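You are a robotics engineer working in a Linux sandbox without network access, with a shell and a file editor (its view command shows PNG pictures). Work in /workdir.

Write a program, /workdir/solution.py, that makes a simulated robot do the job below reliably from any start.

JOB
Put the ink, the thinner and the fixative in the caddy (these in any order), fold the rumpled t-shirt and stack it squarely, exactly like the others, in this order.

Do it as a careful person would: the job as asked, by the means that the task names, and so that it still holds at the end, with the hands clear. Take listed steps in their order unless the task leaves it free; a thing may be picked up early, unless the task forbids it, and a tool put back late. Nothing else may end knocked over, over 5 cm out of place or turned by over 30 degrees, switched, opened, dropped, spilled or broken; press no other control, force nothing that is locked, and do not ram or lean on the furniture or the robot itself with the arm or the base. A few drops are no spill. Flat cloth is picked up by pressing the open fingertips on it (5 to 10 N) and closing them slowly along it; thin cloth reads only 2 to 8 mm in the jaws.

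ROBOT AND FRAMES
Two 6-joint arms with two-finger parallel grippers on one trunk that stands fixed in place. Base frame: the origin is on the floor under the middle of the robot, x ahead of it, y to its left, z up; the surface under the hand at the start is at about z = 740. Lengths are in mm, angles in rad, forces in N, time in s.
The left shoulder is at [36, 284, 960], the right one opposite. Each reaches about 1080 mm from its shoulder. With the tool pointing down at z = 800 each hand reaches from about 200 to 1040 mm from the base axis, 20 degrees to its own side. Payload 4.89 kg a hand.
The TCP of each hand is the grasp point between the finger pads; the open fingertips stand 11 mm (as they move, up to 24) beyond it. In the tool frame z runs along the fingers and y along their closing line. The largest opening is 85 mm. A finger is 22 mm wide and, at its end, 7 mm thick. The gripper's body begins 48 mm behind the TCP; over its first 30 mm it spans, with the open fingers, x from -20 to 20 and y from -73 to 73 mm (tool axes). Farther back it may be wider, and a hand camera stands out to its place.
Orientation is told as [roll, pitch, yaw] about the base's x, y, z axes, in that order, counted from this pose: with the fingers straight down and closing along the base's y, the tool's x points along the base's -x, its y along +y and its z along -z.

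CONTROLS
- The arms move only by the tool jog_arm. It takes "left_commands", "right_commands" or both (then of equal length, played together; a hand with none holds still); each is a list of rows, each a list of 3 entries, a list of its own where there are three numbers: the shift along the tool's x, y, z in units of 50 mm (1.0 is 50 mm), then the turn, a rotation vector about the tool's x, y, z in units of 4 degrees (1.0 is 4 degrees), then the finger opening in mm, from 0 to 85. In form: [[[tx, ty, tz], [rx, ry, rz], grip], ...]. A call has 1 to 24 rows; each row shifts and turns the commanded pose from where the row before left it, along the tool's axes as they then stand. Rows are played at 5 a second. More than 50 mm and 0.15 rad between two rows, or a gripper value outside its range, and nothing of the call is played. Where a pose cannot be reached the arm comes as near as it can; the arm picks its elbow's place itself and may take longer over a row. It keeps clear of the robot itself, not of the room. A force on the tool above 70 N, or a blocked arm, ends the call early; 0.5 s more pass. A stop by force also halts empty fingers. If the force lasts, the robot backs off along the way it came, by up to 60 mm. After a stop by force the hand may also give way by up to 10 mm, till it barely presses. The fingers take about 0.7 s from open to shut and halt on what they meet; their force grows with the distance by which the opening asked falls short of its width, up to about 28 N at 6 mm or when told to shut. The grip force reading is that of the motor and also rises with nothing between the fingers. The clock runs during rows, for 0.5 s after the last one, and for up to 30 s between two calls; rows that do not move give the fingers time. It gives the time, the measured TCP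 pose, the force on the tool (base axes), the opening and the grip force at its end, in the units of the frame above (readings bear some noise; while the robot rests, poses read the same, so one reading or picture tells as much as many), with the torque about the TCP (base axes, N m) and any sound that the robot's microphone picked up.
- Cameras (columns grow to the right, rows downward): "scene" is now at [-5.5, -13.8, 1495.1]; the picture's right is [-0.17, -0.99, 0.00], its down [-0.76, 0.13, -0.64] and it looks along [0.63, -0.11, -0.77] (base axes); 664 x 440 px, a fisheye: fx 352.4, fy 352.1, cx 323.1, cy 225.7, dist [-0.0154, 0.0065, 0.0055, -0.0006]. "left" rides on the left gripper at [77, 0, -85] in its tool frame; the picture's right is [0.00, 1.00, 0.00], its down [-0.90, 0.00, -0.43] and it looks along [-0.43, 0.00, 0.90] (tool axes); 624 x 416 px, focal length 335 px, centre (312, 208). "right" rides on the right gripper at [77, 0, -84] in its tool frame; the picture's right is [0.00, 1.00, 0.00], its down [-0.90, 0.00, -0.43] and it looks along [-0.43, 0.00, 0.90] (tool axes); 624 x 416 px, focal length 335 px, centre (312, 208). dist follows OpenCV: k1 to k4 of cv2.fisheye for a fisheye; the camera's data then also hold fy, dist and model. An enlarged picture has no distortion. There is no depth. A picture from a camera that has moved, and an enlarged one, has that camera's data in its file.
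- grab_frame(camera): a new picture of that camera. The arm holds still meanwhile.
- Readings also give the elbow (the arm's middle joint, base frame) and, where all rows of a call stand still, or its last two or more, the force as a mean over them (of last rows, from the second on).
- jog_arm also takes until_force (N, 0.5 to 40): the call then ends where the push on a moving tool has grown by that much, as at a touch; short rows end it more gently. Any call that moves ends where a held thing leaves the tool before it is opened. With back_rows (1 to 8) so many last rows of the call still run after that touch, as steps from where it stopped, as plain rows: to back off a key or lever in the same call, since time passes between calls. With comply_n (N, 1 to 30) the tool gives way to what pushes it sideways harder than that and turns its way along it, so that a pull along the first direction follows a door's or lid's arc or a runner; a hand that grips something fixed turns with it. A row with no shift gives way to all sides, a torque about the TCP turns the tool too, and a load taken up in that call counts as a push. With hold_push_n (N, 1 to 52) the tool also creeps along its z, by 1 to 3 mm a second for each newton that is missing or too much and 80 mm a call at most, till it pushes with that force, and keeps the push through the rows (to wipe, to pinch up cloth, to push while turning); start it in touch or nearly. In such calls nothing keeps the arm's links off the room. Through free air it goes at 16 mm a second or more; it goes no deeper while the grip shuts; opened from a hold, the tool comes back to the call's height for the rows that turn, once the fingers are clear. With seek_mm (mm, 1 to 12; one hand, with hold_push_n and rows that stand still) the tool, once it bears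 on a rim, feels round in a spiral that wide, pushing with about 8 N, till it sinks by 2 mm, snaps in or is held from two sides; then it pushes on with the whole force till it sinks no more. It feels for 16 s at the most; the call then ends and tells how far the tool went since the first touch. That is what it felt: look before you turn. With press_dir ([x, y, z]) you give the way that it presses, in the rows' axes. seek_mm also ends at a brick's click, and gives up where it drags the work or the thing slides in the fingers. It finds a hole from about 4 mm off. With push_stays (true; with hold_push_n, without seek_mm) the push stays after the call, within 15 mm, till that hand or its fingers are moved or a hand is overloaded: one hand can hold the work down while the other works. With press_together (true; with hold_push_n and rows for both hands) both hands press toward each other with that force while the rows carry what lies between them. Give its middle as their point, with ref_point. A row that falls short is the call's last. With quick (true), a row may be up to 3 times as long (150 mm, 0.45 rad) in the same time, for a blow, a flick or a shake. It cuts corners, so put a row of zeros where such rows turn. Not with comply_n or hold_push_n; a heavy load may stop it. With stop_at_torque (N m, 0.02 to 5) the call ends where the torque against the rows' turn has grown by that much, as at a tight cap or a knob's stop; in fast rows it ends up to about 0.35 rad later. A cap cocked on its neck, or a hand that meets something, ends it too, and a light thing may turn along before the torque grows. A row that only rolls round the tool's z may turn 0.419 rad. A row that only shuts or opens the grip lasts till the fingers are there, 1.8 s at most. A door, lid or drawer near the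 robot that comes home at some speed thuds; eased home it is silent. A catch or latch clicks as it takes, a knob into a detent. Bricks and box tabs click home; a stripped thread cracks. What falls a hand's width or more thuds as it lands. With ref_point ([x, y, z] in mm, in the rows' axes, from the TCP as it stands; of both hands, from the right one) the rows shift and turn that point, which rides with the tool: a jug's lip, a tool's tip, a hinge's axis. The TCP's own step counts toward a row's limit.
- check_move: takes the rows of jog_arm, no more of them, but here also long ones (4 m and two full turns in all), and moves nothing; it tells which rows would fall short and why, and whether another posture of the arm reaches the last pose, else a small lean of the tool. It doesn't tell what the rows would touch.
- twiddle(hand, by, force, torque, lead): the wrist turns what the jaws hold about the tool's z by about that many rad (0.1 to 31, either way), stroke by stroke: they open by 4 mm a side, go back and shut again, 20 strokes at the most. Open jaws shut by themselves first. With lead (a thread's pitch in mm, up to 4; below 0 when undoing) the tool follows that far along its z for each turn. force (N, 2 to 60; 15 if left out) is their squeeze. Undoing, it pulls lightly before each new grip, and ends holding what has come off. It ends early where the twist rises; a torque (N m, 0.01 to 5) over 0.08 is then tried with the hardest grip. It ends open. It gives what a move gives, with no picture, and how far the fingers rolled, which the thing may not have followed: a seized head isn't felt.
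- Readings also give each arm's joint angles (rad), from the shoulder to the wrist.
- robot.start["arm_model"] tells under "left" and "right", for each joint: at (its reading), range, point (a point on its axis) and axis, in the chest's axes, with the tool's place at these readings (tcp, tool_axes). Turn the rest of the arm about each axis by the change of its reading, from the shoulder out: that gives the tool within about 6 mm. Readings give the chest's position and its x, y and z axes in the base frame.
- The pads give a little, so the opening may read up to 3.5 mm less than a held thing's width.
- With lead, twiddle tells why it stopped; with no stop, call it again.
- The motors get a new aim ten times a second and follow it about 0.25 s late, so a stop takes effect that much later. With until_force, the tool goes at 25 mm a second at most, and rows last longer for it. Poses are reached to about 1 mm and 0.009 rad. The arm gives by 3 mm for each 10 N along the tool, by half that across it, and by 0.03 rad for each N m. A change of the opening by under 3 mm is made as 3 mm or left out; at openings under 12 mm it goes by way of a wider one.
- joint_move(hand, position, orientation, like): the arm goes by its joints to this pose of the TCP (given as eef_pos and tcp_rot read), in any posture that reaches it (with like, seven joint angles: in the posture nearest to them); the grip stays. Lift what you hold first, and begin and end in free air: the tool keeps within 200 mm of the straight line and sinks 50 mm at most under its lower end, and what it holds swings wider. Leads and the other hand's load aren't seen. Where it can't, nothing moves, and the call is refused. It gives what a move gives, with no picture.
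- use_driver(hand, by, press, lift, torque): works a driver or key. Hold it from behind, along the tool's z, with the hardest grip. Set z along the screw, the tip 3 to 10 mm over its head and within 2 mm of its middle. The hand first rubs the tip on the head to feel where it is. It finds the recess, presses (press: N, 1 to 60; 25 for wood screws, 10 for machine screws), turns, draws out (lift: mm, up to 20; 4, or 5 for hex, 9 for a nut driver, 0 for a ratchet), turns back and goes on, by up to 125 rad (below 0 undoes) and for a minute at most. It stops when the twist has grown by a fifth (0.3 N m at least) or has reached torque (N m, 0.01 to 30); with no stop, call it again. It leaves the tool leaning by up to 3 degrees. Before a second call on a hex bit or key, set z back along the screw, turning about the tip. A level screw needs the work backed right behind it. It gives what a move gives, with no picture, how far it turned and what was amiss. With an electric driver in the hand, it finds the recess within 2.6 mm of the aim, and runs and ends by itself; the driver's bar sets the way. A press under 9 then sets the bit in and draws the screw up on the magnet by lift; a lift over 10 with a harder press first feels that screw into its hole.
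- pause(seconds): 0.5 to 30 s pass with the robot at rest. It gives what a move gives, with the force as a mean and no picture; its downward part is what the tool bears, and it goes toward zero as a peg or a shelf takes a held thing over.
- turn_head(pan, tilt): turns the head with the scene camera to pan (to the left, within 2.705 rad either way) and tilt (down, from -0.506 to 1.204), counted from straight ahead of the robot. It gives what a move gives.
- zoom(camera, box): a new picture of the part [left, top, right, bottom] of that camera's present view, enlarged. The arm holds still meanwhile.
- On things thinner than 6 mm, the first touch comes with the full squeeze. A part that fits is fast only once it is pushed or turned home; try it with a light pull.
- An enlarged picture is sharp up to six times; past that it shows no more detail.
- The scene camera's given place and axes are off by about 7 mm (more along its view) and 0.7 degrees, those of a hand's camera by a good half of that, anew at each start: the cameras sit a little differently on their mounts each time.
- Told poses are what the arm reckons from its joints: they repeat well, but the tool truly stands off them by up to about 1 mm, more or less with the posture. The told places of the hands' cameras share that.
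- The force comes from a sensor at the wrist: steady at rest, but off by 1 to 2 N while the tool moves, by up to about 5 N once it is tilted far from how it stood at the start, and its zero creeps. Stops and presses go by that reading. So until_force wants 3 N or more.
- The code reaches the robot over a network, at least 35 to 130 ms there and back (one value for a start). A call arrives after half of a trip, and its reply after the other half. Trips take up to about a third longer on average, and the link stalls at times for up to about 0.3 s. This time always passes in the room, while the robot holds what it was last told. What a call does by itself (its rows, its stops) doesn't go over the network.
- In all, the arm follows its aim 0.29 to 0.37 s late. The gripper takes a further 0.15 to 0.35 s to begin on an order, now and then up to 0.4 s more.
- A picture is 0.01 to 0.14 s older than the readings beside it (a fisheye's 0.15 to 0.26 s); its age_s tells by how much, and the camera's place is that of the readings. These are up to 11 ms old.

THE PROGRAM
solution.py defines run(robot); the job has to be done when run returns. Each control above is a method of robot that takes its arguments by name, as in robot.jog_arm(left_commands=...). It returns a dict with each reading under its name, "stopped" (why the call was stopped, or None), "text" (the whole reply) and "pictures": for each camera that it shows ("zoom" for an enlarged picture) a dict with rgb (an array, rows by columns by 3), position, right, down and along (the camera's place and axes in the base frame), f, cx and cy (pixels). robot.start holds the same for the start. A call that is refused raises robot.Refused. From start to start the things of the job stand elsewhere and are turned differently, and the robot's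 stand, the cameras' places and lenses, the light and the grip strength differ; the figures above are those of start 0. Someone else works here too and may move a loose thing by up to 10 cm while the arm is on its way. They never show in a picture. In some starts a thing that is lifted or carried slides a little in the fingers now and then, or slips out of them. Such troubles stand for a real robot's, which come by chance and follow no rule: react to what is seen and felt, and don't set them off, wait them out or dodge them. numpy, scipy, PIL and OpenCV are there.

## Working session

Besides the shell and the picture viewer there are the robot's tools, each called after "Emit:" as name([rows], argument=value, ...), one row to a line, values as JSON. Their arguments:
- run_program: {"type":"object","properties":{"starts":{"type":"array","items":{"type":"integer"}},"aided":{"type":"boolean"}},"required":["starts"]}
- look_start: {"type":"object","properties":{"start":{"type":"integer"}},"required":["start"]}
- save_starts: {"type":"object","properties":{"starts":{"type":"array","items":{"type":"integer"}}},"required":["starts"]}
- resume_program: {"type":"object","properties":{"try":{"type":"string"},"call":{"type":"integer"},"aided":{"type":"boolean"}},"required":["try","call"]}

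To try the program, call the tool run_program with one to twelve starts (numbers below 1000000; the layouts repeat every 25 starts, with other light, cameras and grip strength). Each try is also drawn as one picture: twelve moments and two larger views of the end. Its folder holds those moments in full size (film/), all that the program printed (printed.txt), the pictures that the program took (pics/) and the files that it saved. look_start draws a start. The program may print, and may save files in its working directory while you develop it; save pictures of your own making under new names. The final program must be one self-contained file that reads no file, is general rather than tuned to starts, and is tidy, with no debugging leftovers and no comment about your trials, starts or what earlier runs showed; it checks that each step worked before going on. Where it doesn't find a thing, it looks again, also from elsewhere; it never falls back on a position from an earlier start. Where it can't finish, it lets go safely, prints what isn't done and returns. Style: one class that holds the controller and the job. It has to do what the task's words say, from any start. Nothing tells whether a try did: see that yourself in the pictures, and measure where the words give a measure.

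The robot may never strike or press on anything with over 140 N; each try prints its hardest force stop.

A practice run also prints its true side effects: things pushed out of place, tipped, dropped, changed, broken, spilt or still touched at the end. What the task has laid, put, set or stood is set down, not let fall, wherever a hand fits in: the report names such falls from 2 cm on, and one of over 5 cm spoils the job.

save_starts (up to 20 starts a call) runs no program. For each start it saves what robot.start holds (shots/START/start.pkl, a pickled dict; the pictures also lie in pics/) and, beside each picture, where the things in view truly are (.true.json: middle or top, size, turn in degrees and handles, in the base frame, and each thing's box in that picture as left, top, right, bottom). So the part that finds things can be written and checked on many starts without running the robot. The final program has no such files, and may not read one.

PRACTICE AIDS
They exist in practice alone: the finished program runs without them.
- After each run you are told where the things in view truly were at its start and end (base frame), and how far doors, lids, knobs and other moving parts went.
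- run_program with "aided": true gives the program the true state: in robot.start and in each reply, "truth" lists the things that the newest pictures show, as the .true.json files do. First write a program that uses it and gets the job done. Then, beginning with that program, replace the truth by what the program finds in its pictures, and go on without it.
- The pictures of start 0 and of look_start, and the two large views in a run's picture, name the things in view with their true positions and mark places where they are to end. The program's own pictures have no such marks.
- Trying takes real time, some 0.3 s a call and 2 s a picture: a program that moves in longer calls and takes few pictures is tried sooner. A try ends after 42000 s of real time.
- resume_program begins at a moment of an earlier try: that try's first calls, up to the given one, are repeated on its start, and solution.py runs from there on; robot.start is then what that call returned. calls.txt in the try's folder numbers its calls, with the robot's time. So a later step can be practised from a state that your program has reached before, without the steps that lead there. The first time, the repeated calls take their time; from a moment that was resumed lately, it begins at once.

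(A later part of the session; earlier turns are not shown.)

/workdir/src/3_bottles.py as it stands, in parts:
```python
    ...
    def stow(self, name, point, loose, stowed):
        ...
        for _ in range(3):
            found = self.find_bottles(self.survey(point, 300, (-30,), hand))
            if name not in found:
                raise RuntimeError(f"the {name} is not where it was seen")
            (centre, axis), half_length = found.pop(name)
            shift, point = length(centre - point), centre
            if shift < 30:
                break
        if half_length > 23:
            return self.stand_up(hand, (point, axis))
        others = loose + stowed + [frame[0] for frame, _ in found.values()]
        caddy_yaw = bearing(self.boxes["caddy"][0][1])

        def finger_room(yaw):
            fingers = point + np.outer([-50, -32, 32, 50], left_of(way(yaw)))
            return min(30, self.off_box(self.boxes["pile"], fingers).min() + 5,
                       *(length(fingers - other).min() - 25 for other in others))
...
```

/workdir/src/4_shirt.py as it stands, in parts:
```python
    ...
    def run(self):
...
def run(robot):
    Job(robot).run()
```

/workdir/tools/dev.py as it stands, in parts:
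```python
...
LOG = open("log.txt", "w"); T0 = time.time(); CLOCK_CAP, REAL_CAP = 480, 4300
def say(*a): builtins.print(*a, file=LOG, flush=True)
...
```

```bash
cd /workdir && cat tools/dev.py tools/vt.py tools/sim.py tools/build.sh tools/simall.sh tools/show.py; cat /tmp/tc.py /tmp/tb.py /tmp/tp.py /tmp/td.py
```

```text
# ---- development wrapper (logging only)
import inspect, time, traceback, builtins
np.set_printoptions(suppress=True, precision=1, linewidth=250)
LOG = open("log.txt", "w"); T0 = time.time(); CLOCK_CAP, REAL_CAP = 480, 4300
def say(*a): builtins.print(*a, file=LOG, flush=True)
class Cut(BaseException): pass
SKIP = {"move", "play", "call", "run", "<module>", "fingers", "fold_and_stack", "stow_bottles", "<dictcomp>", "<genexpr>", "wrapped", "f"}
def stack():
    f = inspect.currentframe(); names = []
    while f:
        if f.f_code.co_filename == stack.__code__.co_filename and f.f_code.co_name not in SKIP | {"stack"} - ({"stack"} if "self" in f.f_locals else set()): names.append(f.f_code.co_name)
        f = f.f_back
    names = names[::-1]
    return "/".join(n for i, n in enumerate(names) if i == 0 or names[i - 1] != n)
class Proxy:
    def __init__(s, robot): s.r, s.start, s.Refused, s.n, s.job, s.clock, s.last, s.npic = robot, robot.start, robot.Refused, 0, None, 0, None, 0
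    def __getattr__(s, name):
        def call(**k):
            if s.clock > CLOCK_CAP or time.time() - T0 > REAL_CAP: raise Cut()
            s.n += 1
            try: r = getattr(s.r, name)(**k)
            except s.Refused as e: say(s.n, "REFUSED", name, e); raise
            s.clock = r.get("clock", s.clock)
            if "left_eef_pos" in r and name == "jog_arm":
                keep, s.job.state = s.job.state, r; t = ""
                for h in SIDE:
                    if h + "_commands" in k:
                        t += " | %s %s F%s w%.1f g%.0f" % (h[0], s.job.where(h)[:6].round().astype(int), np.round(r[h + "_contact_force"], 1), r[h + "_gripper_width"], r[h + "_grasp_force"])
                gap = s.job.arms_gap({h: s.job.where(h) for h in SIDE}); s.job.state = keep
                rows = len(next(v for key, v in k.items() if key.endswith("commands")))
                say(s.n, "t=%.1f r=%d" % (s.clock, time.time() - T0), stack(), "n%d" % rows, t, "gap%d" % gap if gap < 60 else "", "STOP " + r["stopped"] if r.get("stopped") else "", "SOUND " + str(r["sound"]) if r.get("sound") else "")
            elif r.get("pictures"):
                s.npic += 1
                o = [o for o in r.get("truth") or [] if o["name"].startswith("painted")]
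                d = {key: o[0].get(key) for key in ("own_corners", "neck", "top_z", "lies_open")} if o else None
                say(s.n, "t=%.1f" % s.clock, stack(), "PIC", s.npic, k.get("camera"), str(d).replace(".0", "") if d and d != s.last else ""); s.last = d or s.last
            return r
        return call
class Dev(Job):
    def snap(s, tag, view, centre, marks=(), half=400):
        im = np.ascontiguousarray(np.uint8(np.clip(view, 0, 255))); px = lambda p: (int((p[1] - GRID[0, 0, 1]) / CELL), int((p[0] - GRID[0, 0, 0]) / CELL))
        for P, c in marks:
            if len(P) > 3: cv2.polylines(im, [np.int32([px(p) for p in P])], True, c, 1)
            else: [cv2.circle(im, px(p), 3, c, 1) for p in P]
        a = px(centre); h = int(half / CELL); im = cv2.copyMakeBorder(im, h, h, h, h, 0)[max(a[1], 0):a[1] + 2 * h, max(a[0], 0):a[0] + 2 * h][::-1, ::-1].copy()
        cv2.putText(im, "%d %s" % (s.robot.clock, tag), (3, 12), 0, .45, (255, 255, 0)); cv2.imwrite("v%03d_%s.png" % (s.robot.n, tag), im[:, :, ::-1])
    def find_cloth(s, pictures, z):
        ok = Job.find_cloth(s, pictures, z); s.view = s.top_view(pictures, z)[0]
        say("   cloth", ok, s.cloth_centre, s.cloth_centre is not None and ("area", len(s.cloth) * 4, "rect", s.rectangle(s.cloth)[1] * 2, "print", s.print_area))
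        if s.cloth_centre is not None and pictures[0].get("model") != "fisheye": s.snap("cloth", s.view, s.cloth_centre, [(s.outline, (0, 255, 0))], 320)
        return ok
    def find_pile(s, pictures, z):
        r = Job.find_pile(s, pictures, z); say("   pile", z, r and (r[0][0], round(bearing(r[0][1]), 1), r[1] * 2, "print", np.array(local(r[0], r[2][0])), round(bearing(r[2][1]), 1)))
        if r and pictures[0].get("model") != "fisheye": s.snap("pile", s.top_view(pictures, z)[0], r[0][0], [([place(r[0], a * r[1][0], b * r[1][1]) for a, b in ((1, 1), (1, -1), (-1, -1), (-1, 1))], (0, 255, 0))], 200)
        return r
    def grasp(s, plans, *a, **k):
        say("   plan", {h: p[:2] for h, p in plans[0][0].items()}, "->", {h: p for h, p in plans[0][-1].items()})
        s.snap("grip", s.view, s.cloth_centre, [([p[:2]], (255, 0, 0)) for p in plans[0][0].values()] + [([p[:2]], (0, 0, 255)) for p in plans[0][-1].values()], 320)
        return Job.grasp(s, plans, *a, **k)
    def best_tracks(s, options, twists=(0,)):
        t, room = s.choose(options, twists); say("   room", round(room), {h: t[h][0].round() for h in t})
        if room < 3: raise RuntimeError("no room for the hands")
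        return t
    def recover(s, e):
        say("!!! SETBACK", e, [f.name for f in traceback.extract_tb(e.__traceback__)]); Job.recover(s, e)
for _name in ("fold_place", "sleeves_place", "find_hem", "flat_frame", "pull_taut", "centred", "end_corners", "measure_caddy", "find_bottles", "stack_faults"):
    def _w(name):
        def wrapped(s, *a, **k):
            r = getattr(Job, name)(s, *a, **k); say("   " + name, str(r).replace("array", "").replace("np.float64", "").replace("np.float32", "").replace(", dtype=float32", ""))
            if name == "pull_taut": s.robot.grab_frame(camera="scene")
            return r
        return wrapped
    if hasattr(Job, _name): setattr(Dev, _name, _w(_name))
def run(robot):
    p = Proxy(robot); j = p.job = Dev(p)
    try: j.run()
    except Cut: print("cut"); say("CUT")
    except Exception: say(traceback.format_exc()); print(traceback.format_exc()[-300:])
    print("end", round(p.clock), round(time.time() - T0)); LOG.close()
"""offline harness: builds Job from src and feeds it stored pictures"""
import sys,glob,json,time,numpy as np,cv2
sys.path.insert(0,'/workdir/tools'); from cam import load,loadpic
np.set_printoptions(suppress=True,precision=1,linewidth=200)
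exec(''.join(open(f).read() for f in sorted(glob.glob('/workdir/src/[0-9]*.py'))))
class R:
    class Refused(Exception): pass
    def __init__(s,start): s.start=start; s.next=None
    def grab_frame(s,camera): return {'pictures':{camera:s.next or s.start['pictures'][camera]}}
def truth(i):
    T=json.load(open(f'/workdir/shots/{i}/pics/000_scene.true.json'))['things']; d={}
    for o in sorted([o for o in T if 'centre' in o],key=lambda o:o['centre'][2]): d[o['name']]=o
    return d
def px(p): return (int((p[1]-GRID[0,0,1])/CELL),int((p[0]-GRID[0,0,0])/CELL))
def poly(im,P,c,closed=True): cv2.polylines(im,[np.int32([px(p) for p in P])],closed,c,1)
def boxpts(b): return [place(b[0],a*b[1][0],c*b[1][1]) for a,c in((1,1),(1,-1),(-1,-1),(-1,1))]
def crop(im,x0,x1,y0,y1,s=1,tag=''):
    a,b=px((x0,y0)),px((x1,y1)); im=cv2.copyMakeBorder(im,200,200,200,200,0); im=np.ascontiguousarray(im[a[1]+200:b[1]+200,a[0]+200:b[0]+200][::-1,::-1])
    im=cv2.resize(im,None,fx=s,fy=s,interpolation=cv2.INTER_AREA if s<1 else cv2.INTER_LINEAR); cv2.putText(im,str(tag),(3,12),0,.45,(255,255,0)); return im
def sheet(name,ims,cols):
    h=max(i.shape[0] for i in ims); w=max(i.shape[1] for i in ims); ims=[cv2.copyMakeBorder(i,0,h-i.shape[0],0,w-i.shape[1],0) for i in ims]
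    while len(ims)%cols: ims.append(np.zeros_like(ims[0]))
    cv2.imwrite(f'/workdir/view/{name}.png',np.vstack([np.hstack(ims[i:i+cols]) for i in range(0,len(ims),cols)])[:,:,::-1])
u8=lambda v:np.ascontiguousarray(np.uint8(np.clip(v,0,255)))
import re
def runpics(run,pat):
    """(call no, file) of the pictures whose log line matches"""
    L=[l for l in open(f'/workdir/runs/{run}/log.txt') if ' PIC ' in l]; F=[f for f in sorted(glob.glob(f'/workdir/runs/{run}/pics/*.png')) if '/000_' not in f]
    return [(int(l.split()[0]),f) for l,f in zip(L,F) if re.search(pat,l)]
def getpic(j,f,op=60):
    cam=f.split('_')[-1][:-4]; j.robot.next=loadpic(f); j.opening[cam]=op; j.where=lambda h:REST[h]
    return j.picture(cam)
def setup(run):
    st=int(run.split('start')[1]); j=Job(R(load(st%25))); p=[getpic(j,runpics(run,'overview')[0][1])]; pile=j.find_pile(p,TABLE+35)
    j.boxes['pile']=pile[0],pile[1]+8,TABLE+45; j.find_table(p); j.find_wall(p); j.boxes['caddy']=j.find_caddy(p); j.table0=j.table
    L=looks(run,'pile')
    if L:
        P=[getpic(j,f) for f in L[0][1]]; j.pile=pile=j.find_pile(P,777); j.boxes['pile']=pile[0],pile[1]+8,TABLE+45; j.find_table(P)
    C=runpics(run,'measure_caddy')[-2:]; c=C and j.find_caddy([getpic(j,f) for n,f in C])
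    if c: j.boxes['caddy']=c
    return j,truth(st%25)
def looks(run,what='cloth'):
    """[(call no, files)] of the hand-camera picture groups that find_cloth (or find_pile) got"""
    F=[f for f in sorted(glob.glob(f'/workdir/runs/{run}/pics/*.png')) if '/000_' not in f]; k=0; cur=[]; out=[]; n=0
    for l in open(f'/workdir/runs/{run}/log.txt'):
        if ' PIC ' in l:
            if 'survey' in l: cur.append(F[k]); n=int(l.split()[0])
            else: cur=[]
            k+=1
        elif l.startswith('   '):
            if l.startswith('   '+what+' ') and cur: out.append((n,cur))
            cur=[]
    return out
"""fake robot: python3 tools/sim.py [-v] STARTS   (toy renderer and toy cloth; checks rows, reach, gaps, code paths)"""
import os,sys
exec(open('/workdir/tools/vt.py').read()); os.chdir('/tmp')
G={}; exec(open('/workdir/exp/base.py').read(),G); ik,rpy,links,gap=G['ik'],G['rpy'],G['links'],G['gap']
V='-v' in sys.argv
HEAP=np.array([(78,-100),(122,-23),(95,40),(40,85),(-30,80),(-100,82),(-85,35),(-110,-10),(-60,-70),(10,-75)],float)
SLV=np.array([(15,222),(-50,195),(-45,160),(-290,152),(-290,-152),(-65,-160),(-45,-225),(15,-215)],float)
FLAT=np.vstack([SHIRT,(SHIRT*[1,-1])[::-1]])
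def put(frame,P): return np.array([place(frame,a,b) for a,b in P])
def clip(P,a,b,keep):
    n=left_of(unit(b-a)); n=n*np.sign((keep-a)@n); out=[]
    for p,q in zip(P,np.roll(P,-1,0)):
        u,v=(p-a)@n,(q-a)@n
        if u>=0: out.append(p)
        if u*v<0: out.append(p+(q-p)*u/(u-v))
    return np.array(out)
class F:
    class Refused(Exception): pass
    def __init__(s,i):
        s.start=load(i); s.r={k:v for k,v in s.start.items() if k!='pictures'}; T=truth(i); s.n=0; s.head=(0,.9); s.pics=0; s.active=0
        p=T.get('folded white t-shirt') or dict(centre={6:[345,-70],14:[400,-170],16:[410,-240],22:[370,-60]}.get(i%25,[392,-210]),yaw=-90)
        if i%25==12: p=dict(centre=[370,-160],yaw=-90)
        s.pile=(np.array(p['centre'][:2],float),way(p['yaw']+90)); s.cad=(np.array(T['caddy']['centre'][:2]),way(T['caddy']['yaw']))
        ax=way(-45. if i%25 in(2,21,23) else 0.); s.tab=(s.pile[0]-145*ax,ax); s.bot={n:np.array(T[n]['centre'][:2]) for n in BOTTLE_HUES}
        o=T['painted t-shirt']; c=np.array(o['centre'][:2]); s.cloth=put((c,unit(np.array(o['neck'][:2])-c)),HEAP); s.st='heap'; s.held={}; s.top=0; s.worst=999; s.lean=0; s.room=999
    def tip(s,h): return np.array(s.r[h+'_eef_pos'])+24*rpy(s.r[h+'_tcp_rot'])[:,2]
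    def turn_head(s,pan,tilt): s.head=(pan,tilt); return dict(s.r,stopped=None)
    def grab_frame(s,camera):
        s.pics+=1
        if camera=='scene':
            p,t=s.head; al=np.array([np.cos(p)*np.cos(t),np.sin(p)*np.cos(t),-np.sin(t)]); ri=np.array([np.sin(p),-np.cos(p),0]); P=dict(position=np.array([-5,-14,1495.]),right=ri,along=al,down=np.cross(al,ri),f=300,cx=332,cy=220); im=np.full((440,664,3),170,np.uint8)
        else:
            Rm=rpy(s.r[camera+'_tcp_rot']); P=dict(position=np.array(s.r[camera+'_eef_pos'])+Rm@[77,0,-85],right=Rm@[0,1,0],down=Rm@[-.902,0,-.432],along=Rm@[-.432,0,.902],f=335,cx=312,cy=208); im=np.full((416,624,3),170,np.uint8)
        def draw(pts,zs,col):
            Q=np.array([[*q,z] for z in zs for q in pts]); c,r,d=Job.project(P,Q)
            if d.min()<20: return
            uv=np.int32(np.stack([c,r],1)*8); cv2.fillPoly(im,[cv2.convexHull(uv) if len(zs)>1 else uv],col,cv2.LINE_AA,3)
        rect=lambda f,a0,a1,b0,b1:put(f,[(a0,b0),(a1,b0),(a1,b1),(a0,b1)])
        for a in range(-200,800,100):
            for b in range(-360,1400,100): draw(rect(s.tab,a-3,a+(103 if a<700 else 100),b-3,b+103),[740],(110,110,110) if a>=0 and b>-200 else (90,90,90))
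        for b in range(-160,1400,100): draw(rect(s.tab,-3,3,b,b+100),[740],(170,120,70))
        if s.cloth is not None: draw(s.cloth,[746],(210,210,210))
        draw(rect(s.pile,-107,107,-91,91),[760,778],(215,215,215)); t=np.arange(0,181,15.)
        draw(put(s.pile,way(t-90)*56-[11,0]),[778],(240,110,130)); draw(put(s.pile,way(t+90)*52-[11,0]),[778],(60,110,220))
        draw(rect(s.cad,-80,80,-37,37),[740,775],(20,80,120))
        for n,col in zip(BOTTLE_HUES,((200,25,85),(200,165,20),(20,65,190))):
            if n not in s.held.values(): draw(s.bot[n]+15*way(np.arange(0,360,20.)),[765,795],col); draw(s.bot[n]+9*way(np.arange(0,360,20.)),[795,814],(30,30,30))
        return {'pictures':{camera:dict(P,rgb=im)}}
    def jog_arm(s,**k):
        r=s.r=dict(s.r,stopped=None); s.n+=1; H=[h for h in SIDE if h+'_commands' in k]; n=len(k[H[0]+'_commands']); assert 0<n<=24 and all(len(k[h+'_commands'])==n for h in H); bad=set(); t0=r['clock']
        if 'until_force' in k and len(H)==2:
            k=dict(k,**{h+'_commands':[[np.array(t)/8,np.array(w)/8,g] for t,w,g in k[h+'_commands'] for _ in range(8)] for h in H}); n*=8
        for i in range(n):
            for h in H:
                t,w,g=k[h+'_commands'][i]; assert np.linalg.norm(t)<=1 and np.linalg.norm(w)*np.radians(4)<=.15 and 0<=g<=85,(t,w,g)
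                Rm=rpy(r[h+'_tcp_rot']); p=np.array(r[h+'_eef_pos'])+Rm@np.array(t)*50; Rm=Rm@Rotation.from_rotvec(np.array(w)*np.radians(4)).as_matrix(); q,sp=ik(h,p,Rm)
                jump=abs(q[6]-r[h+'_joint angles'][6])
                if (sp<3 or abs(q[6])>3.03 or jump>1 or q[3]>2.85 or not .25<q[5]<2.9) and h not in bad: bad.add(h); print('   !! call',s.n,h,'reach',p,round(sp),q,s.st)
                r[h+'_eef_pos']=p.round(1).tolist(); r[h+'_tcp_rot']=Rotation.from_matrix(Rm@DOWN).as_euler('xyz').round(3).tolist(); r[h+'_joint angles']=q.tolist()
                tp=s.tip(h)
                if tp[2]<760: s.lean=max(s.lean,np.degrees(np.arccos(min(1,-Rm[2,2]))))
                if g==0 and h not in s.held and r[h+'_gripper_width']>0:
                    b=[m for m in s.bot if length(s.bot[m]-tp[:2])<9 and tp[2]<790]
                    if b: s.held[h]=b[0]
                    elif tp[2]<765 and cv2.pointPolygonTest(np.float32(s.cloth),tuple(tp[:2]),True)>3: s.held[h]='cloth'; s.__dict__.setdefault('p0',{})[h]=tp[:2]; s.top=0
                r[h+'_gripper_width']=g if g or h not in s.held else 3. if s.held[h]=='cloth' else 29.6
                if h in s.held: s.top=max(s.top,tp[2])
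            r['clock']=round(r['clock']+(.2 if 'until_force' not in k else max(.2,np.linalg.norm(t)*2)),1)
            rel={h:s.held.pop(h) for h in H if h in s.held and k[h+'_commands'][i][2]>0}
            if rel: s.release(rel)
            gg=gap(*[links(h,r[h+'_eef_pos'],rpy(r[h+'_tcp_rot'])) for h in SIDE])
            if gg<s.worst:
                import inspect; s.worst=gg; s.at=('/'.join(f.function for f in inspect.stack(0)[2:7][::-1]),i,n,[s.tip(h).round() for h in SIDE])
            if 'until_force' in k and len(s.held)==2 and length(s.tip('left')-s.tip('right'))>(440 if s.st=='heap' else 310): r['stopped']='touch'; break
        r['clock']=round(r['clock']+.6+(1 if not any(np.any(x[0]) for h in H for x in k[h+'_commands']) else 0),1)
        if 'cloth' in s.held.values(): s.active+=r['clock']-t0
        return r
    def release(s,rel):
        e={h:s.tip(h)[:2] for h in rel}
        for h,m in rel.items():
            if m!='cloth': s.bot[m]=e[h]; return
        if V: print('   release',s.st,e,round(s.top),s.r['clock'])
        if len(e)==1:
            h=next(iter(e)); i=np.argmin(length(s.cloth-s.p0[h])); s.cloth[i]+=e[h]-s.p0[h]; return
        f=((e['left']+e['right'])/2,-left_of(unit(e['left']-e['right'])))
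        if s.st=='heap': s.st,s.cloth='sleeves',put(f,SLV); s.lay1=f
        elif s.st=='sleeves': s.st,s.cloth='flat',put(f,FLAT-[428,0]); s.collar=place(f,-410); s.lay2=f
        elif s.top>950: s.st,s.cloth='done',None; s.end=np.array(local(s.pile,f[0])),wrap(bearing(f[1])-bearing(s.pile[1]))
        else: s.cloth=clip(s.cloth,*[(e[h]+s.p0[h])/2 for h in SIDE],s.collar); s.st='folding'
class J(Job):
    def best_tracks(s,options,twists=(0,)):
        try: t=super().best_tracks(options,twists)
        except RuntimeError:
            for o in options[:1+2*V]:
                B={h:[s.body(h,s.fit(h,p)) for p in o[h]] for h in o}; print('    gaps',[round(s.gap(a,b)) for a,b in zip(*B.values())] if len(o)==2 else '',[[round(s.headroom(b)) for b in B[h]] for h in o])
            if V: print(np.hstack([[s.fit(h,p)[:6] for p in options[0][h]] for h in o]).round())
            raise
        pass; B={h:[s.body(h,s.fit(h,p)) for p in t[h]] for h in t}
        room=min([s.headroom(b) for h in t for b in B[h]]+([s.gap(a,b) for a,b in zip(*B.values())] if len(t)==2 else [])); un=[round(max(abs(s.fit(h,p)[5]-p[5]) for p in t[h])) for h in t]
        if V or room<15 or max(un)>20: print('   plan',s.robot.st,'room',round(room),'unwound',un,{h:t[h][0].round() for h in t} if V else '')
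        return t
    def recover(s,e):
        import traceback; print('   ',traceback.format_exc().strip().split('\n')[-7:][::2],s.robot.st); s.fails=getattr(s,'fails',0)+1
        if s.fails>0: raise TimeoutError()
        super().recover(e)
for i in [int(a) for a in sys.argv[1:] if a!='-v']:
    f=F(i); t0=time.process_time(); J(f).run(); g=lambda n:getattr(f,n,None)
    print(i,f.st,'calls',f.n,'pics',f.pics,'clock',f.r['clock'],'held',round(f.active),'gap',round(f.worst),'lean',round(f.lean),'cpu',round(time.process_time()-t0),'lay1',g('lay1') and (f.lay1[0].round(),round(bearing(f.lay1[1]))),'lay2',g('lay2') and (f.lay2[0].round(),round(bearing(f.lay2[1]))),'bot',[np.round(local(f.cad,b)[0]).item() for b in f.bot.values()],g('end') and f.end[0],flush=True)
    if f.worst<20: print('      worst',f.at)
cd /workdir; { cat src/1_motion.py; for f in src/2_vision.py src/3_bottles.py src/4_shirt.py; do echo; cat $f; done; [ "$1" = dev ] && cat tools/dev.py; } > solution.py; python3 -m py_compile solution.py && wc -l solution.py; rm -rf __pycache__
export OMP_NUM_THREADS=1 OPENBLAS_NUM_THREADS=1; cd /workdir
python3 tools/sim.py $(seq 0 12) > /tmp/simA.txt 2>&1 & python3 tools/sim.py $(seq 13 24) > /tmp/simB.txt 2>&1; wait; cat /tmp/simA.txt /tmp/simB.txt | sed 's/array//g' | cut -c1-260
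"""show.py RUNPREFIX OUT [scale] starts... : one row per start of its cloth/grip snapshots"""
import sys,glob,cv2,numpy as np
pre,out,sz,pat=sys.argv[1],sys.argv[2],int(sys.argv[3]),sys.argv[4].split(',')
rows=[]
for st in sys.argv[5:]:
    F=sorted(glob.glob(f'/workdir/runs/{pre}_start{st}/v[0-9]*.png')); F=[f for f in F if any(p in f.split('/')[-1] for p in pat)]
    F=[f for f in F if not(f.endswith('cloth.png') and f.replace('cloth.png','grip.png') in F)]
    ims=[]
    for f in F:
        im=cv2.resize(cv2.imread(f),(sz,sz),interpolation=cv2.INTER_AREA); cv2.putText(im,st+':'+f.split('/v')[-1][:3],(3,sz-4),0,.4,(0,255,255)); ims.append(im)
    W=1800//sz
    for i in range(0,len(ims),W): r=ims[i:i+W]; rows.append(np.hstack(r+[np.zeros((sz,sz,3),np.uint8)]*(W-len(r))))
im=np.vstack(rows); im=im[:,:np.nonzero(im.max((0,2)))[0].max()+1]; cv2.imwrite(f'/workdir/view/{out}.png',im)
exec(open('/workdir/tools/vt.py').read())
ims=[]
for a in sys.argv[2:]:
    pre,st,*sel=a.split(':'); run=f'{pre}_start{st}'; j,T=setup(run); print(st,j.table0[0],round(bearing(j.table0[1]),1),j.table[0],round(bearing(j.table[1]),1),j.table_depth,np.array(local(j.table,j.pile[0][0])))
    for i,(n,F) in enumerate(looks(run)):
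        if sel and str(i) not in sel[0].split(','): continue
        P=[getpic(j,f) for f in F]; t0=time.time(); ok=j.find_cloth(P,746); dt=time.time()-t0; v=u8(j.top_view(P,746)[0])
        if j.cloth_centre is None: print(st,n,'none'); continue
        poly(v,j.outline,(0,255,0)); poly(v,[place(j.table,a,b) for a,b in((0,0),(j.table_depth,0),(j.table_depth,1100),(0,1100))],(0,255,255)); h=j.find_hem(None); pr=h or j.far_corners(None)
        try:
            for p in j.grip_points(pr): cv2.circle(v,px(p),3,(255,0,0) if h else (255,0,255),1)
        except RuntimeError as e: print(e)
        c=j.cloth_centre; r=int(sys.argv[1]); ims.append(crop(v,c[0]-r,c[0]+r,c[1]-r,c[1]+r,300/r,f'{st}:{n} {ok} {dt:.1f}'))
sheet('m',ims,6)
exec(open('/workdir/tools/vt.py').read())
for st in (25,26,27,28,30,31,32,34,38,41,44,47):
    run=f'009_start{st}'; j,T=setup(run); P=runpics(run,'find_things|stow|measure_caddy')[:8]; out=[]
    for n,f in P:
        p=getpic(j,f); r=j.find_bottles([p]); t=''
        for name in BOTTLE_HUES:
            c=np.array(T[name]['centre'][:2]); u,v,_=j.project(p,[[*c,778]]); vis=10<u[0]<614 and 10<v[0]<(240 if 'scene' not in f else 430)
            off=length(c-p['position'][:2])
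            if name in r: t+=' %s:%d/%d%s'%(name[0],length(r[name][0][0]-c),r[name][1],'*' if off<60 else '')
            elif vis: t+=' %s:MISS'%name[0]
        out.append(('S' if 'scene' in f else 'H')+t)
    print(st,' | '.join(out))
import sys
src=open('/workdir/tools/sim.py').read().split('for i in [int(a)')[0]; exec(src)
for i in map(int,sys.argv[1:]):
    f=F(i); j=Job(f); j.table=f.tab; j.table_depth=800; j.boxes={'pile':(f.pile,np.array([114,99.]),785),'caddy':(f.cad,np.array([81,39.]),820)}
    log=[]; oc=j.choose
    def ch(o,t=(0,)):
        r=oc(o,t); log.append(r); return r
    j.choose=ch; t0=time.process_time(); fp=j.fold_place(); n=len(log)//4; t1=time.process_time()
    def rooms(fr,n):
        out=[]
        for k in range(0,len(log),n):
            out.append(log[k:k+n])
        return out
    # stage rooms for the winner
    def win(fr,n,along):
        best=min(rooms(fr,n),key=lambda g:length((g[0][0]['left'][-1][:2]+g[0][0]['right'][-1][:2])/2-place(fr,along))+abs(wrap(bearing(g[0][0]['left'][-1][:2]-g[0][0]['right'][-1][:2])-90-bearing(fr[1]))))
        return [(round(r),round(max(length(j.fit(h,p)[3:5]) for h in t for p in t[h] if p[2]<900))) for t,r in best]
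    w=win(fp,4,428); room=j.room_at(put(fp,FLAT)).min(); log.clear(); sp=j.sleeves_place()
    print(i,'fold',fp[0].round(),round(bearing(fp[1])),'n',n,round(t1-t0,1),'s',w,'tab',round(room),'| slv',sp[0].round(),round(bearing(sp[1])),len(log)//2,win(sp,2,0),round(j.room_at(put(sp,SLV)).min()),flush=True)
import sys,os
src=open('/workdir/tools/sim.py').read().split('for i in [int(a)')[0]; exec(src)
os.makedirs('/tmp/devt',exist_ok=True); os.chdir('/tmp/devt')
ns={}; exec(compile(open('/workdir/solution.py').read(),'solution.py','exec'),ns); ns['run'](F(int(sys.argv[1])))
```

```bash
cd /workdir && sed -i 's/if half_length > 23:/if half_length > 21.5:/' src/3_bottles.py && python3 - <<'E'
s=open('tools/dev.py').read()
s=s.replace("CLOCK_CAP, REAL_CAP = 480, 4300","CLOCK_CAP, REAL_CAP, ONLY = 480, 4300, None")
s=s.replace("""    try: j.run()
""","""    try: getattr(j, ONLY)() if ONLY else j.run()
""")
s=s.replace("def say(*a): builtins.print(*a, file=LOG, flush=True)","def say(*a): builtins.print(*a, file=LOG, flush=True)\ndef print(*a): say(*a) if a[0] == 'Setback:' else builtins.print(*a)")
open('tools/dev.py','w').write(s)
E
cat > tools/build.sh <<'E'
cd /workdir; { cat src/1_motion.py; for f in src/2_vision.py src/3_bottles.py src/4_shirt.py; do echo; cat $f; done; [ "$1" = dev ] && cat tools/dev.py; } > solution.py
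[ -n "$2" ] && sed -i "s/CLOCK_CAP, REAL_CAP, ONLY = .*/CLOCK_CAP, REAL_CAP, ONLY = $2/" solution.py
python3 -m py_compile solution.py && wc -l solution.py; rm -rf __pycache__
E
bash tools/build.sh dev '260, 1500, "stow_bottles"'; grep -n "CLOCK_CAP, REAL" solution.py
```

```text
1279 solution.py
1203:LOG = open("log.txt", "w"); T0 = time.time(); CLOCK_CAP, REAL_CAP, ONLY = 260, 1500, "stow_bottles"
```

Emit:
run_program(starts=[50,52,55,56,57,59,61,63,66,68,70,73], aided=true)

```text
start 50: the program ran to its end; ended at 261 s after 190 calls; force stops 0; side effects: none; picture: runs/010_start50/film.png
truly, at the start (base frame, mm): ink middle [442.0, 17.0, 777.0], turned -4.0 degrees; paint caddy top [640.0, -65.0, 744.0], turned -90.0 degrees; thinner middle [560.0, -52.0, 777.0], turned 120.0 degrees; fixative middle [455.0, 106.0, 777.0], turned 37.0 degrees; painted t-shirt middle [839.0, -40.0, 772.0], its own corners (two of the hem, then the upper outer ends) [[765.0, -13.0, 741.0], [835.0, -34.0, 741.0], [845.0, -151.0, 741.0], [820.0, 52.0, 741.0]], the middle of its top edge [907.0, -94.0, 745.0], 21% lying open; caddy middle [640.0, -65.0, 757.0], turned -90.0 degrees
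truly, at the end (base frame, mm): ink middle [639.0, -62.0, 781.0], turned -4.0 degrees; paint caddy top [640.0, -65.0, 744.0], turned -90.0 degrees; thinner middle [639.0, -113.0, 781.0], turned 166.0 degrees; fixative middle [639.0, -10.0, 781.0], turned 37.0 degrees; painted t-shirt middle [839.0, -40.0, 772.0], its own corners (two of the hem, then the upper outer ends) [[765.0, -13.0, 741.0], [835.0, -34.0, 741.0], [845.0, -151.0, 741.0], [820.0, 52.0, 741.0]], the middle of its top edge [907.0, -94.0, 745.0], 21% lying open
cut
end 261 788

start 52: the program ran to its end; ended at 260 s after 204 calls; force stops 0; side effects: none; picture: runs/010_start52/film.png
truly, at the start (base frame, mm): ink middle [734.0, 31.0, 777.0], turned -128.0 degrees; paint caddy top [726.0, -193.0, 744.0], turned 44.0 degrees; thinner middle [661.0, -76.0, 777.0], turned -64.0 degrees; fixative middle [847.0, -31.0, 777.0], turned -96.0 degrees; painted t-shirt middle [867.0, -319.0, 772.0], its own corners (two of the hem, then the upper outer ends) [[802.0, -273.0, 741.0], [864.0, -311.0, 741.0], [844.0, -427.0, 741.0], [871.0, -224.0, 741.0]], the middle of its top edge [918.0, -388.0, 745.0], 20% lying open; folded white t-shirt middle [515.0, 27.0, 771.0], turned -132.0 degrees; folded white t-shirt middle [527.0, 23.0, 750.0], turned -135.0 degrees; caddy middle [726.0, -193.0, 757.0], turned 44.0 degrees
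truly, at the end (base frame, mm): ink middle [764.0, -152.0, 781.0], turned -129.0 degrees; paint caddy top [726.0, -193.0, 744.0], turned 43.0 degrees; thinner middle [693.0, -225.0, 781.0], turned -19.0 degrees; fixative middle [729.0, -187.0, 781.0], turned -96.0 degrees; painted t-shirt middle [867.0, -319.0, 772.0], its own corners (two of the hem, then the upper outer ends) [[802.0, -273.0, 741.0], [864.0, -311.0, 741.0], [844.0, -427.0, 741.0], [871.0, -224.0, 741.0]], the middle of its top edge [918.0, -388.0, 745.0], 20% lying open; caddy middle [726.0, -193.0, 757.0], turned 43.0 degrees; folded white t-shirt middle [515.0, 27.0, 771.0], turned -132.0 degrees; folded white t-shirt middle [527.0, 23.0, 750.0], turned -135.0 degrees
cut
end 260 799

start 55: the program ran to its end; ended at 161 s after 135 calls; force stops 0; side effects: none; picture: runs/010_start55/film.png
truly, at the start (base frame, mm): ink middle [717.0, 174.0, 777.0], turned -96.0 degrees; paint caddy top [518.0, 150.0, 744.0], turned -156.0 degrees; thinner middle [662.0, 119.0, 777.0], turned -97.0 degrees; fixative middle [629.0, -90.0, 777.0], turned 145.0 degrees; painted t-shirt middle [833.0, -3.0, 772.0], its own corners (two of the hem, then the upper outer ends) [[756.0, -20.0, 741.0], [826.0, -1.0, 741.0], [898.0, -93.0, 741.0], [767.0, 64.0, 741.0]], the middle of its top edge [920.0, -12.0, 745.0], 20% lying open; folded white t-shirt middle [409.0, -93.0, 771.0], turned -92.0 degrees; folded white t-shirt middle [419.0, -92.0, 750.0], turned -95.0 degrees; caddy middle [518.0, 150.0, 757.0], turned -156.0 degrees
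truly, at the end (base frame, mm): ink middle [518.0, 151.0, 781.0], turned -97.0 degrees; paint caddy top [518.0, 150.0, 744.0], turned -156.0 degrees; thinner middle [472.0, 130.0, 781.0], turned -98.0 degrees; fixative middle [561.0, 171.0, 781.0], turned 146.0 degrees; painted t-shirt middle [833.0, -3.0, 772.0], its own corners (two of the hem, then the upper outer ends) [[756.0, -20.0, 741.0], [826.0, -1.0, 741.0], [898.0, -93.0, 741.0], [767.0, 64.0, 741.0]], the middle of its top edge [920.0, -12.0, 745.0], 20% lying open
Traceback (most recent call last):
  File "solution.py", line 1276, in run
    try: getattr(j, ONLY)() if ONLY else j.run()
         ~~~~~~~~~~~~~~~~^^
  File "solution.py", line 618, in stow_bottles
    raise RuntimeError("a bottle stays outside")
RuntimeError: a bottle stays outside

end 161 492

start 56: the program ran to its end; ended at 160 s after 113 calls; force stops 0; side effects: none; picture: runs/010_start56/film.png
truly, at the start (base frame, mm): ink middle [744.0, 202.0, 777.0], turned 30.0 degrees; paint caddy top [610.0, -57.0, 744.0], turned -110.0 degrees; thinner middle [440.0, 124.0, 777.0], turned -155.0 degrees; fixative middle [592.0, 133.0, 777.0], turned -118.0 degrees; painted t-shirt middle [788.0, -60.0, 772.0], its own corners (two of the hem, then the upper outer ends) [[710.0, -76.0, 741.0], [780.0, -58.0, 741.0], [851.0, -151.0, 741.0], [722.0, 8.0, 741.0]], the middle of its top edge [874.0, -71.0, 745.0], 21% lying open; caddy middle [610.0, -57.0, 757.0], turned -110.0 degrees; folded white t-shirt middle [353.0, -70.0, 771.0], turned -88.0 degrees; folded white t-shirt middle [363.0, -65.0, 750.0], turned -91.0 degrees
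truly, at the end (base frame, mm): ink middle [614.0, -65.0, 781.0], turned 30.0 degrees; paint caddy top [610.0, -57.0, 744.0], turned -110.0 degrees; thinner middle [633.0, -11.0, 781.0], turned -156.0 degrees; fixative middle [599.0, -103.0, 781.0], turned -118.0 degrees; painted t-shirt middle [788.0, -60.0, 772.0], its own corners (two of the hem, then the upper outer ends) [[710.0, -76.0, 741.0], [780.0, -58.0, 741.0], [851.0, -151.0, 741.0], [722.0, 8.0, 741.0]], the middle of its top edge [874.0, -71.0, 745.0], 21% lying open; caddy middle [610.0, -57.0, 757.0], turned -110.0 degrees; folded white t-shirt middle [353.0, -70.0, 771.0], turned -88.0 degrees; folded white t-shirt middle [363.0, -65.0, 750.0], turned -91.0 degrees
end 160 494

start 57: the program ran to its end; ended at 110 s after 68 calls; force stops 0; side effects: none; picture: runs/010_start57/film.png
truly, at the start (base frame, mm): ink middle [862.0, -173.0, 777.0], turned -167.0 degrees; paint caddy top [802.0, -431.0, 744.0], turned -66.0 degrees; thinner middle [674.0, -201.0, 777.0], turned -98.0 degrees; fixative middle [741.0, -113.0, 777.0], turned 41.0 degrees; painted t-shirt middle [973.0, -375.0, 772.0], its own corners (two of the hem, then the upper outer ends) [[894.0, -372.0, 741.0], [967.0, -370.0, 741.0], [1014.0, -477.0, 741.0], [925.0, -293.0, 741.0]], the middle of its top edge [1054.0, -404.0, 745.0], 20% lying open; folded white t-shirt middle [492.0, -386.0, 771.0], turned -87.0 degrees; folded white t-shirt middle [502.0, -380.0, 750.0], turned -90.0 degrees
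truly, at the end (base frame, mm): ink middle [804.0, -426.0, 781.0], turned -168.0 degrees; paint caddy top [802.0, -431.0, 744.0], turned -66.0 degrees; thinner middle [823.0, -472.0, 781.0], turned -98.0 degrees; fixative middle [783.0, -379.0, 781.0], turned 39.0 degrees; painted t-shirt middle [973.0, -375.0, 772.0], its own corners (two of the hem, then the upper outer ends) [[894.0, -372.0, 741.0], [967.0, -370.0, 741.0], [1014.0, -477.0, 741.0], [925.0, -293.0, 741.0]], the middle of its top edge [1054.0, -404.0, 745.0], 20% lying open; caddy middle [802.0, -431.0, 757.0], turned -66.0 degrees; folded white t-shirt middle [492.0, -386.0, 771.0], turned -87.0 degrees; folded white t-shirt middle [502.0, -380.0, 750.0], turned -90.0 degrees
end 110 338

start 59: the program ran to its end; ended at 261 s after 202 calls; force stops 0; side effects: none; picture: runs/010_start59/film.png
truly, at the start (base frame, mm): ink middle [403.0, -5.0, 777.0], turned -111.0 degrees; paint caddy top [611.0, -167.0, 744.0], turned -85.0 degrees; thinner middle [466.0, 9.0, 777.0], turned 33.0 degrees; fixative middle [689.0, 116.0, 777.0], turned -175.0 degrees; painted t-shirt middle [782.0, -73.0, 772.0], its own corners (two of the hem, then the upper outer ends) [[710.0, -107.0, 741.0], [775.0, -72.0, 741.0], [865.0, -147.0, 741.0], [703.0, -22.0, 741.0]], the middle of its top edge [868.0, -63.0, 745.0], 21% lying open; caddy middle [611.0, -167.0, 757.0], turned -85.0 degrees; folded white t-shirt middle [353.0, -160.0, 771.0], turned -89.0 degrees; folded white t-shirt middle [363.0, -156.0, 750.0], turned -91.0 degrees
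truly, at the end (base frame, mm): ink middle [610.0, -163.0, 781.0], turned -111.0 degrees; paint caddy top [611.0, -167.0, 744.0], turned -85.0 degrees; thinner middle [614.0, -212.0, 781.0], turned 93.0 degrees; fixative middle [606.0, -120.0, 781.0], turned -175.0 degrees; painted t-shirt middle [782.0, -73.0, 772.0], its own corners (two of the hem, then the upper outer ends) [[710.0, -107.0, 741.0], [775.0, -72.0, 741.0], [865.0, -147.0, 741.0], [703.0, -22.0, 741.0]], the middle of its top edge [868.0, -63.0, 745.0], 21% lying open; caddy middle [611.0, -167.0, 757.0], turned -85.0 degrees; folded white t-shirt middle [353.0, -160.0, 771.0], turned -89.0 degrees; folded white t-shirt middle [363.0, -156.0, 750.0], turned -91.0 degrees
cut
end 261 795

start 61: the program ran to its end; ended at 102 s after 63 calls; force stops 0; side effects: none; picture: runs/010_start61/film.png
truly, at the start (base frame, mm): ink middle [348.0, 46.0, 777.0], turned -155.0 degrees; paint caddy top [590.0, 128.0, 744.0], turned -38.0 degrees; thinner middle [402.0, 96.0, 777.0], turned 166.0 degrees; fixative middle [436.0, 5.0, 777.0], turned -1.0 degrees; painted t-shirt middle [816.0, -136.0, 772.0], its own corners (two of the hem, then the upper outer ends) [[739.0, -118.0, 741.0], [811.0, -130.0, 741.0], [836.0, -244.0, 741.0], [785.0, -47.0, 741.0]], the middle of its top edge [891.0, -181.0, 745.0], 21% lying open; caddy middle [590.0, 128.0, 757.0], turned -38.0 degrees; folded white t-shirt middle [387.0, -160.0, 771.0], turned -91.0 degrees; folded white t-shirt middle [397.0, -158.0, 750.0], turned -94.0 degrees
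truly, at the end (base frame, mm): ink middle [552.0, 163.0, 781.0], turned -155.0 degrees; paint caddy top [590.0, 128.0, 744.0], turned -38.0 degrees; thinner middle [630.0, 100.0, 781.0], turned -135.0 degrees; fixative middle [591.0, 131.0, 781.0], turned -2.0 degrees; painted t-shirt middle [816.0, -136.0, 772.0], its own corners (two of the hem, then the upper outer ends) [[739.0, -118.0, 741.0], [811.0, -130.0, 741.0], [836.0, -244.0, 741.0], [785.0, -47.0, 741.0]], the middle of its top edge [891.0, -181.0, 745.0], 21% lying open; caddy middle [590.0, 128.0, 757.0], turned -38.0 degrees; folded white t-shirt middle [387.0, -160.0, 771.0], turned -91.0 degrees; folded white t-shirt middle [397.0, -158.0, 750.0], turned -94.0 degrees
end 102 321

start 63: the program ran to its end; ended at 101 s after 61 calls; force stops 0; side effects: none; picture: runs/010_start63/film.png
truly, at the start (base frame, mm): ink middle [548.0, 220.0, 777.0], turned 86.0 degrees; paint caddy top [639.0, -10.0, 744.0], turned 77.0 degrees; thinner middle [637.0, 152.0, 777.0], turned -50.0 degrees; fixative middle [663.0, 298.0, 777.0], turned 149.0 degrees; painted t-shirt middle [897.0, 42.0, 772.0], its own corners (two of the hem, then the upper outer ends) [[819.0, 28.0, 741.0], [890.0, 45.0, 741.0], [958.0, -50.0, 741.0], [833.0, 112.0, 741.0]], the middle of its top edge [983.0, 30.0, 745.0], 20% lying open; folded white t-shirt middle [407.0, 3.0, 771.0], turned -99.0 degrees; caddy middle [639.0, -10.0, 757.0], turned 77.0 degrees; folded white t-shirt middle [417.0, 0.0, 750.0], turned -102.0 degrees
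truly, at the end (base frame, mm): ink middle [643.0, -6.0, 781.0], turned 85.0 degrees; paint caddy top [639.0, -10.0, 744.0], turned 77.0 degrees; thinner middle [632.0, -55.0, 781.0], turned -51.0 degrees; fixative middle [654.0, 41.0, 781.0], turned 151.0 degrees; painted t-shirt middle [897.0, 42.0, 772.0], its own corners (two of the hem, then the upper outer ends) [[819.0, 28.0, 741.0], [890.0, 45.0, 741.0], [958.0, -50.0, 741.0], [833.0, 112.0, 741.0]], the middle of its top edge [983.0, 30.0, 745.0], 20% lying open; caddy middle [639.0, -10.0, 757.0], turned 77.0 degrees; folded white t-shirt middle [407.0, 3.0, 771.0], turned -99.0 degrees; folded white t-shirt middle [417.0, 0.0, 750.0], turned -102.0 degrees
end 101 308

start 66: the program ran to its end; ended at 162 s after 116 calls; force stops 0; side effects: none; picture: runs/010_start66/film.png
truly, at the start (base frame, mm): ink middle [590.0, -92.0, 777.0], turned -157.0 degrees; paint caddy top [711.0, -240.0, 744.0], turned -76.0 degrees; thinner middle [654.0, 135.0, 777.0], turned -123.0 degrees; fixative middle [666.0, -44.0, 777.0], turned 46.0 degrees; painted t-shirt middle [855.0, -191.0, 772.0], its own corners (two of the hem, then the upper outer ends) [[780.0, -216.0, 741.0], [848.0, -189.0, 741.0], [929.0, -274.0, 741.0], [783.0, -131.0, 741.0]], the middle of its top edge [942.0, -191.0, 745.0], 20% lying open; folded white t-shirt middle [403.0, -210.0, 771.0], turned -89.0 degrees; caddy middle [711.0, -240.0, 757.0], turned -76.0 degrees; folded white t-shirt middle [413.0, -206.0, 750.0], turned -91.0 degrees
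truly, at the end (base frame, mm): ink middle [722.0, -284.0, 781.0], turned -127.0 degrees; paint caddy top [711.0, -240.0, 744.0], turned -76.0 degrees; thinner middle [698.0, -190.0, 781.0], turned -124.0 degrees; fixative middle [710.0, -236.0, 781.0], turned 47.0 degrees; painted t-shirt middle [855.0, -191.0, 772.0], its own corners (two of the hem, then the upper outer ends) [[780.0, -216.0, 741.0], [848.0, -189.0, 741.0], [929.0, -274.0, 741.0], [783.0, -131.0, 741.0]], the middle of its top edge [942.0, -191.0, 745.0], 20% lying open; caddy middle [711.0, -240.0, 757.0], turned -76.0 degrees; folded white t-shirt middle [403.0, -210.0, 771.0], turned -89.0 degrees; folded white t-shirt middle [413.0, -206.0, 750.0], turned -91.0 degrees
end 162 496

start 68: the program ran to its end; ended at 260 s after 175 calls; force stops 0; side effects: none; picture: runs/010_start68/film.png
truly, at the start (base frame, mm): ink middle [467.0, 203.0, 777.0], turned -47.0 degrees; paint caddy top [584.0, -51.0, 744.0], turned -86.0 degrees; thinner middle [528.0, 262.0, 777.0], turned 135.0 degrees; fixative middle [686.0, 151.0, 777.0], turned -36.0 degrees; painted t-shirt middle [851.0, 35.0, 772.0], its own corners (two of the hem, then the upper outer ends) [[775.0, 12.0, 741.0], [843.0, 37.0, 741.0], [921.0, -50.0, 741.0], [780.0, 97.0, 741.0]], the middle of its top edge [937.0, 32.0, 745.0], 21% lying open; caddy middle [584.0, -51.0, 757.0], turned -86.0 degrees; folded white t-shirt middle [336.0, 19.0, 771.0], turned -89.0 degrees; folded white t-shirt middle [346.0, 23.0, 750.0], turned -91.0 degrees
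truly, at the end (base frame, mm): ink middle [581.0, -47.0, 781.0], turned -33.0 degrees; paint caddy top [584.0, -51.0, 744.0], turned -86.0 degrees; thinner middle [579.0, 3.0, 781.0], turned 136.0 degrees; fixative middle [586.0, -98.0, 781.0], turned -35.0 degrees; painted t-shirt middle [851.0, 35.0, 772.0], its own corners (two of the hem, then the upper outer ends) [[775.0, 12.0, 741.0], [843.0, 37.0, 741.0], [921.0, -50.0, 741.0], [780.0, 97.0, 741.0]], the middle of its top edge [937.0, 32.0, 745.0], 21% lying open
cut
end 260 786

start 70: the program ran to its end; ended at 262 s after 216 calls; force stops 0; side effects: none; picture: runs/010_start70/film.png
truly, at the start (base frame, mm): ink middle [638.0, -39.0, 777.0], turned 110.0 degrees; paint caddy top [670.0, -233.0, 744.0], turned -83.0 degrees; thinner middle [518.0, -57.0, 777.0], turned 26.0 degrees; fixative middle [720.0, 52.0, 777.0], turned -105.0 degrees; painted t-shirt middle [955.0, -197.0, 772.0], its own corners (two of the hem, then the upper outer ends) [[875.0, -197.0, 741.0], [948.0, -193.0, 741.0], [998.0, -299.0, 741.0], [905.0, -117.0, 741.0]], the middle of its top edge [1037.0, -225.0, 745.0], 21% lying open; caddy middle [670.0, -233.0, 757.0], turned -83.0 degrees; folded white t-shirt middle [458.0, -211.0, 771.0], turned -92.0 degrees; folded white t-shirt middle [468.0, -210.0, 750.0], turned -94.0 degrees
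truly, at the end (base frame, mm): ink middle [677.0, -277.0, 781.0], turned 110.0 degrees; paint caddy top [670.0, -233.0, 744.0], turned -83.0 degrees; thinner middle [670.0, -228.0, 781.0], turned 25.0 degrees; fixative middle [666.0, -178.0, 781.0], turned -106.0 degrees; painted t-shirt middle [955.0, -197.0, 772.0], its own corners (two of the hem, then the upper outer ends) [[875.0, -197.0, 741.0], [948.0, -193.0, 741.0], [998.0, -299.0, 741.0], [905.0, -117.0, 741.0]], the middle of its top edge [1037.0, -225.0, 745.0], 21% lying open; caddy middle [670.0, -233.0, 757.0], turned -83.0 degrees; folded white t-shirt middle [458.0, -211.0, 771.0], turned -92.0 degrees; folded white t-shirt middle [468.0, -210.0, 750.0], turned -94.0 degrees
cut
end 262 794

start 73: the program ran to its end; ended at 261 s after 229 calls; force stops 0; side effects: none; picture: runs/010_start73/film.png
truly, at the start (base frame, mm): ink middle [642.0, -89.0, 777.0], turned -151.0 degrees; paint caddy top [615.0, -313.0, 744.0], turned -113.0 degrees; thinner middle [861.0, -222.0, 777.0], turned 132.0 degrees; fixative middle [742.0, -217.0, 777.0], turned 123.0 degrees; painted t-shirt middle [820.0, -411.0, 772.0], its own corners (two of the hem, then the upper outer ends) [[752.0, -370.0, 741.0], [816.0, -404.0, 741.0], [803.0, -521.0, 741.0], [819.0, -317.0, 741.0]], the middle of its top edge [875.0, -478.0, 745.0], 21% lying open; folded white t-shirt middle [419.0, -150.0, 771.0], turned -134.0 degrees; folded white t-shirt middle [429.0, -155.0, 750.0], turned -136.0 degrees; caddy middle [615.0, -313.0, 757.0], turned -113.0 degrees
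truly, at the end (base frame, mm): ink middle [616.0, -307.0, 781.0], turned -151.0 degrees; paint caddy top [615.0, -313.0, 744.0], turned -113.0 degrees; thinner middle [637.0, -261.0, 781.0], turned 132.0 degrees; fixative middle [597.0, -350.0, 781.0], turned 78.0 degrees; painted t-shirt middle [820.0, -411.0, 772.0], its own corners (two of the hem, then the upper outer ends) [[752.0, -370.0, 741.0], [816.0, -404.0, 741.0], [803.0, -521.0, 741.0], [819.0, -317.0, 741.0]], the middle of its top edge [875.0, -478.0, 745.0], 21% lying open; caddy middle [615.0, -313.0, 757.0], turned -113.0 degrees; folded white t-shirt middle [419.0, -150.0, 771.0], turned -134.0 degrees
cut
end 261 827
```

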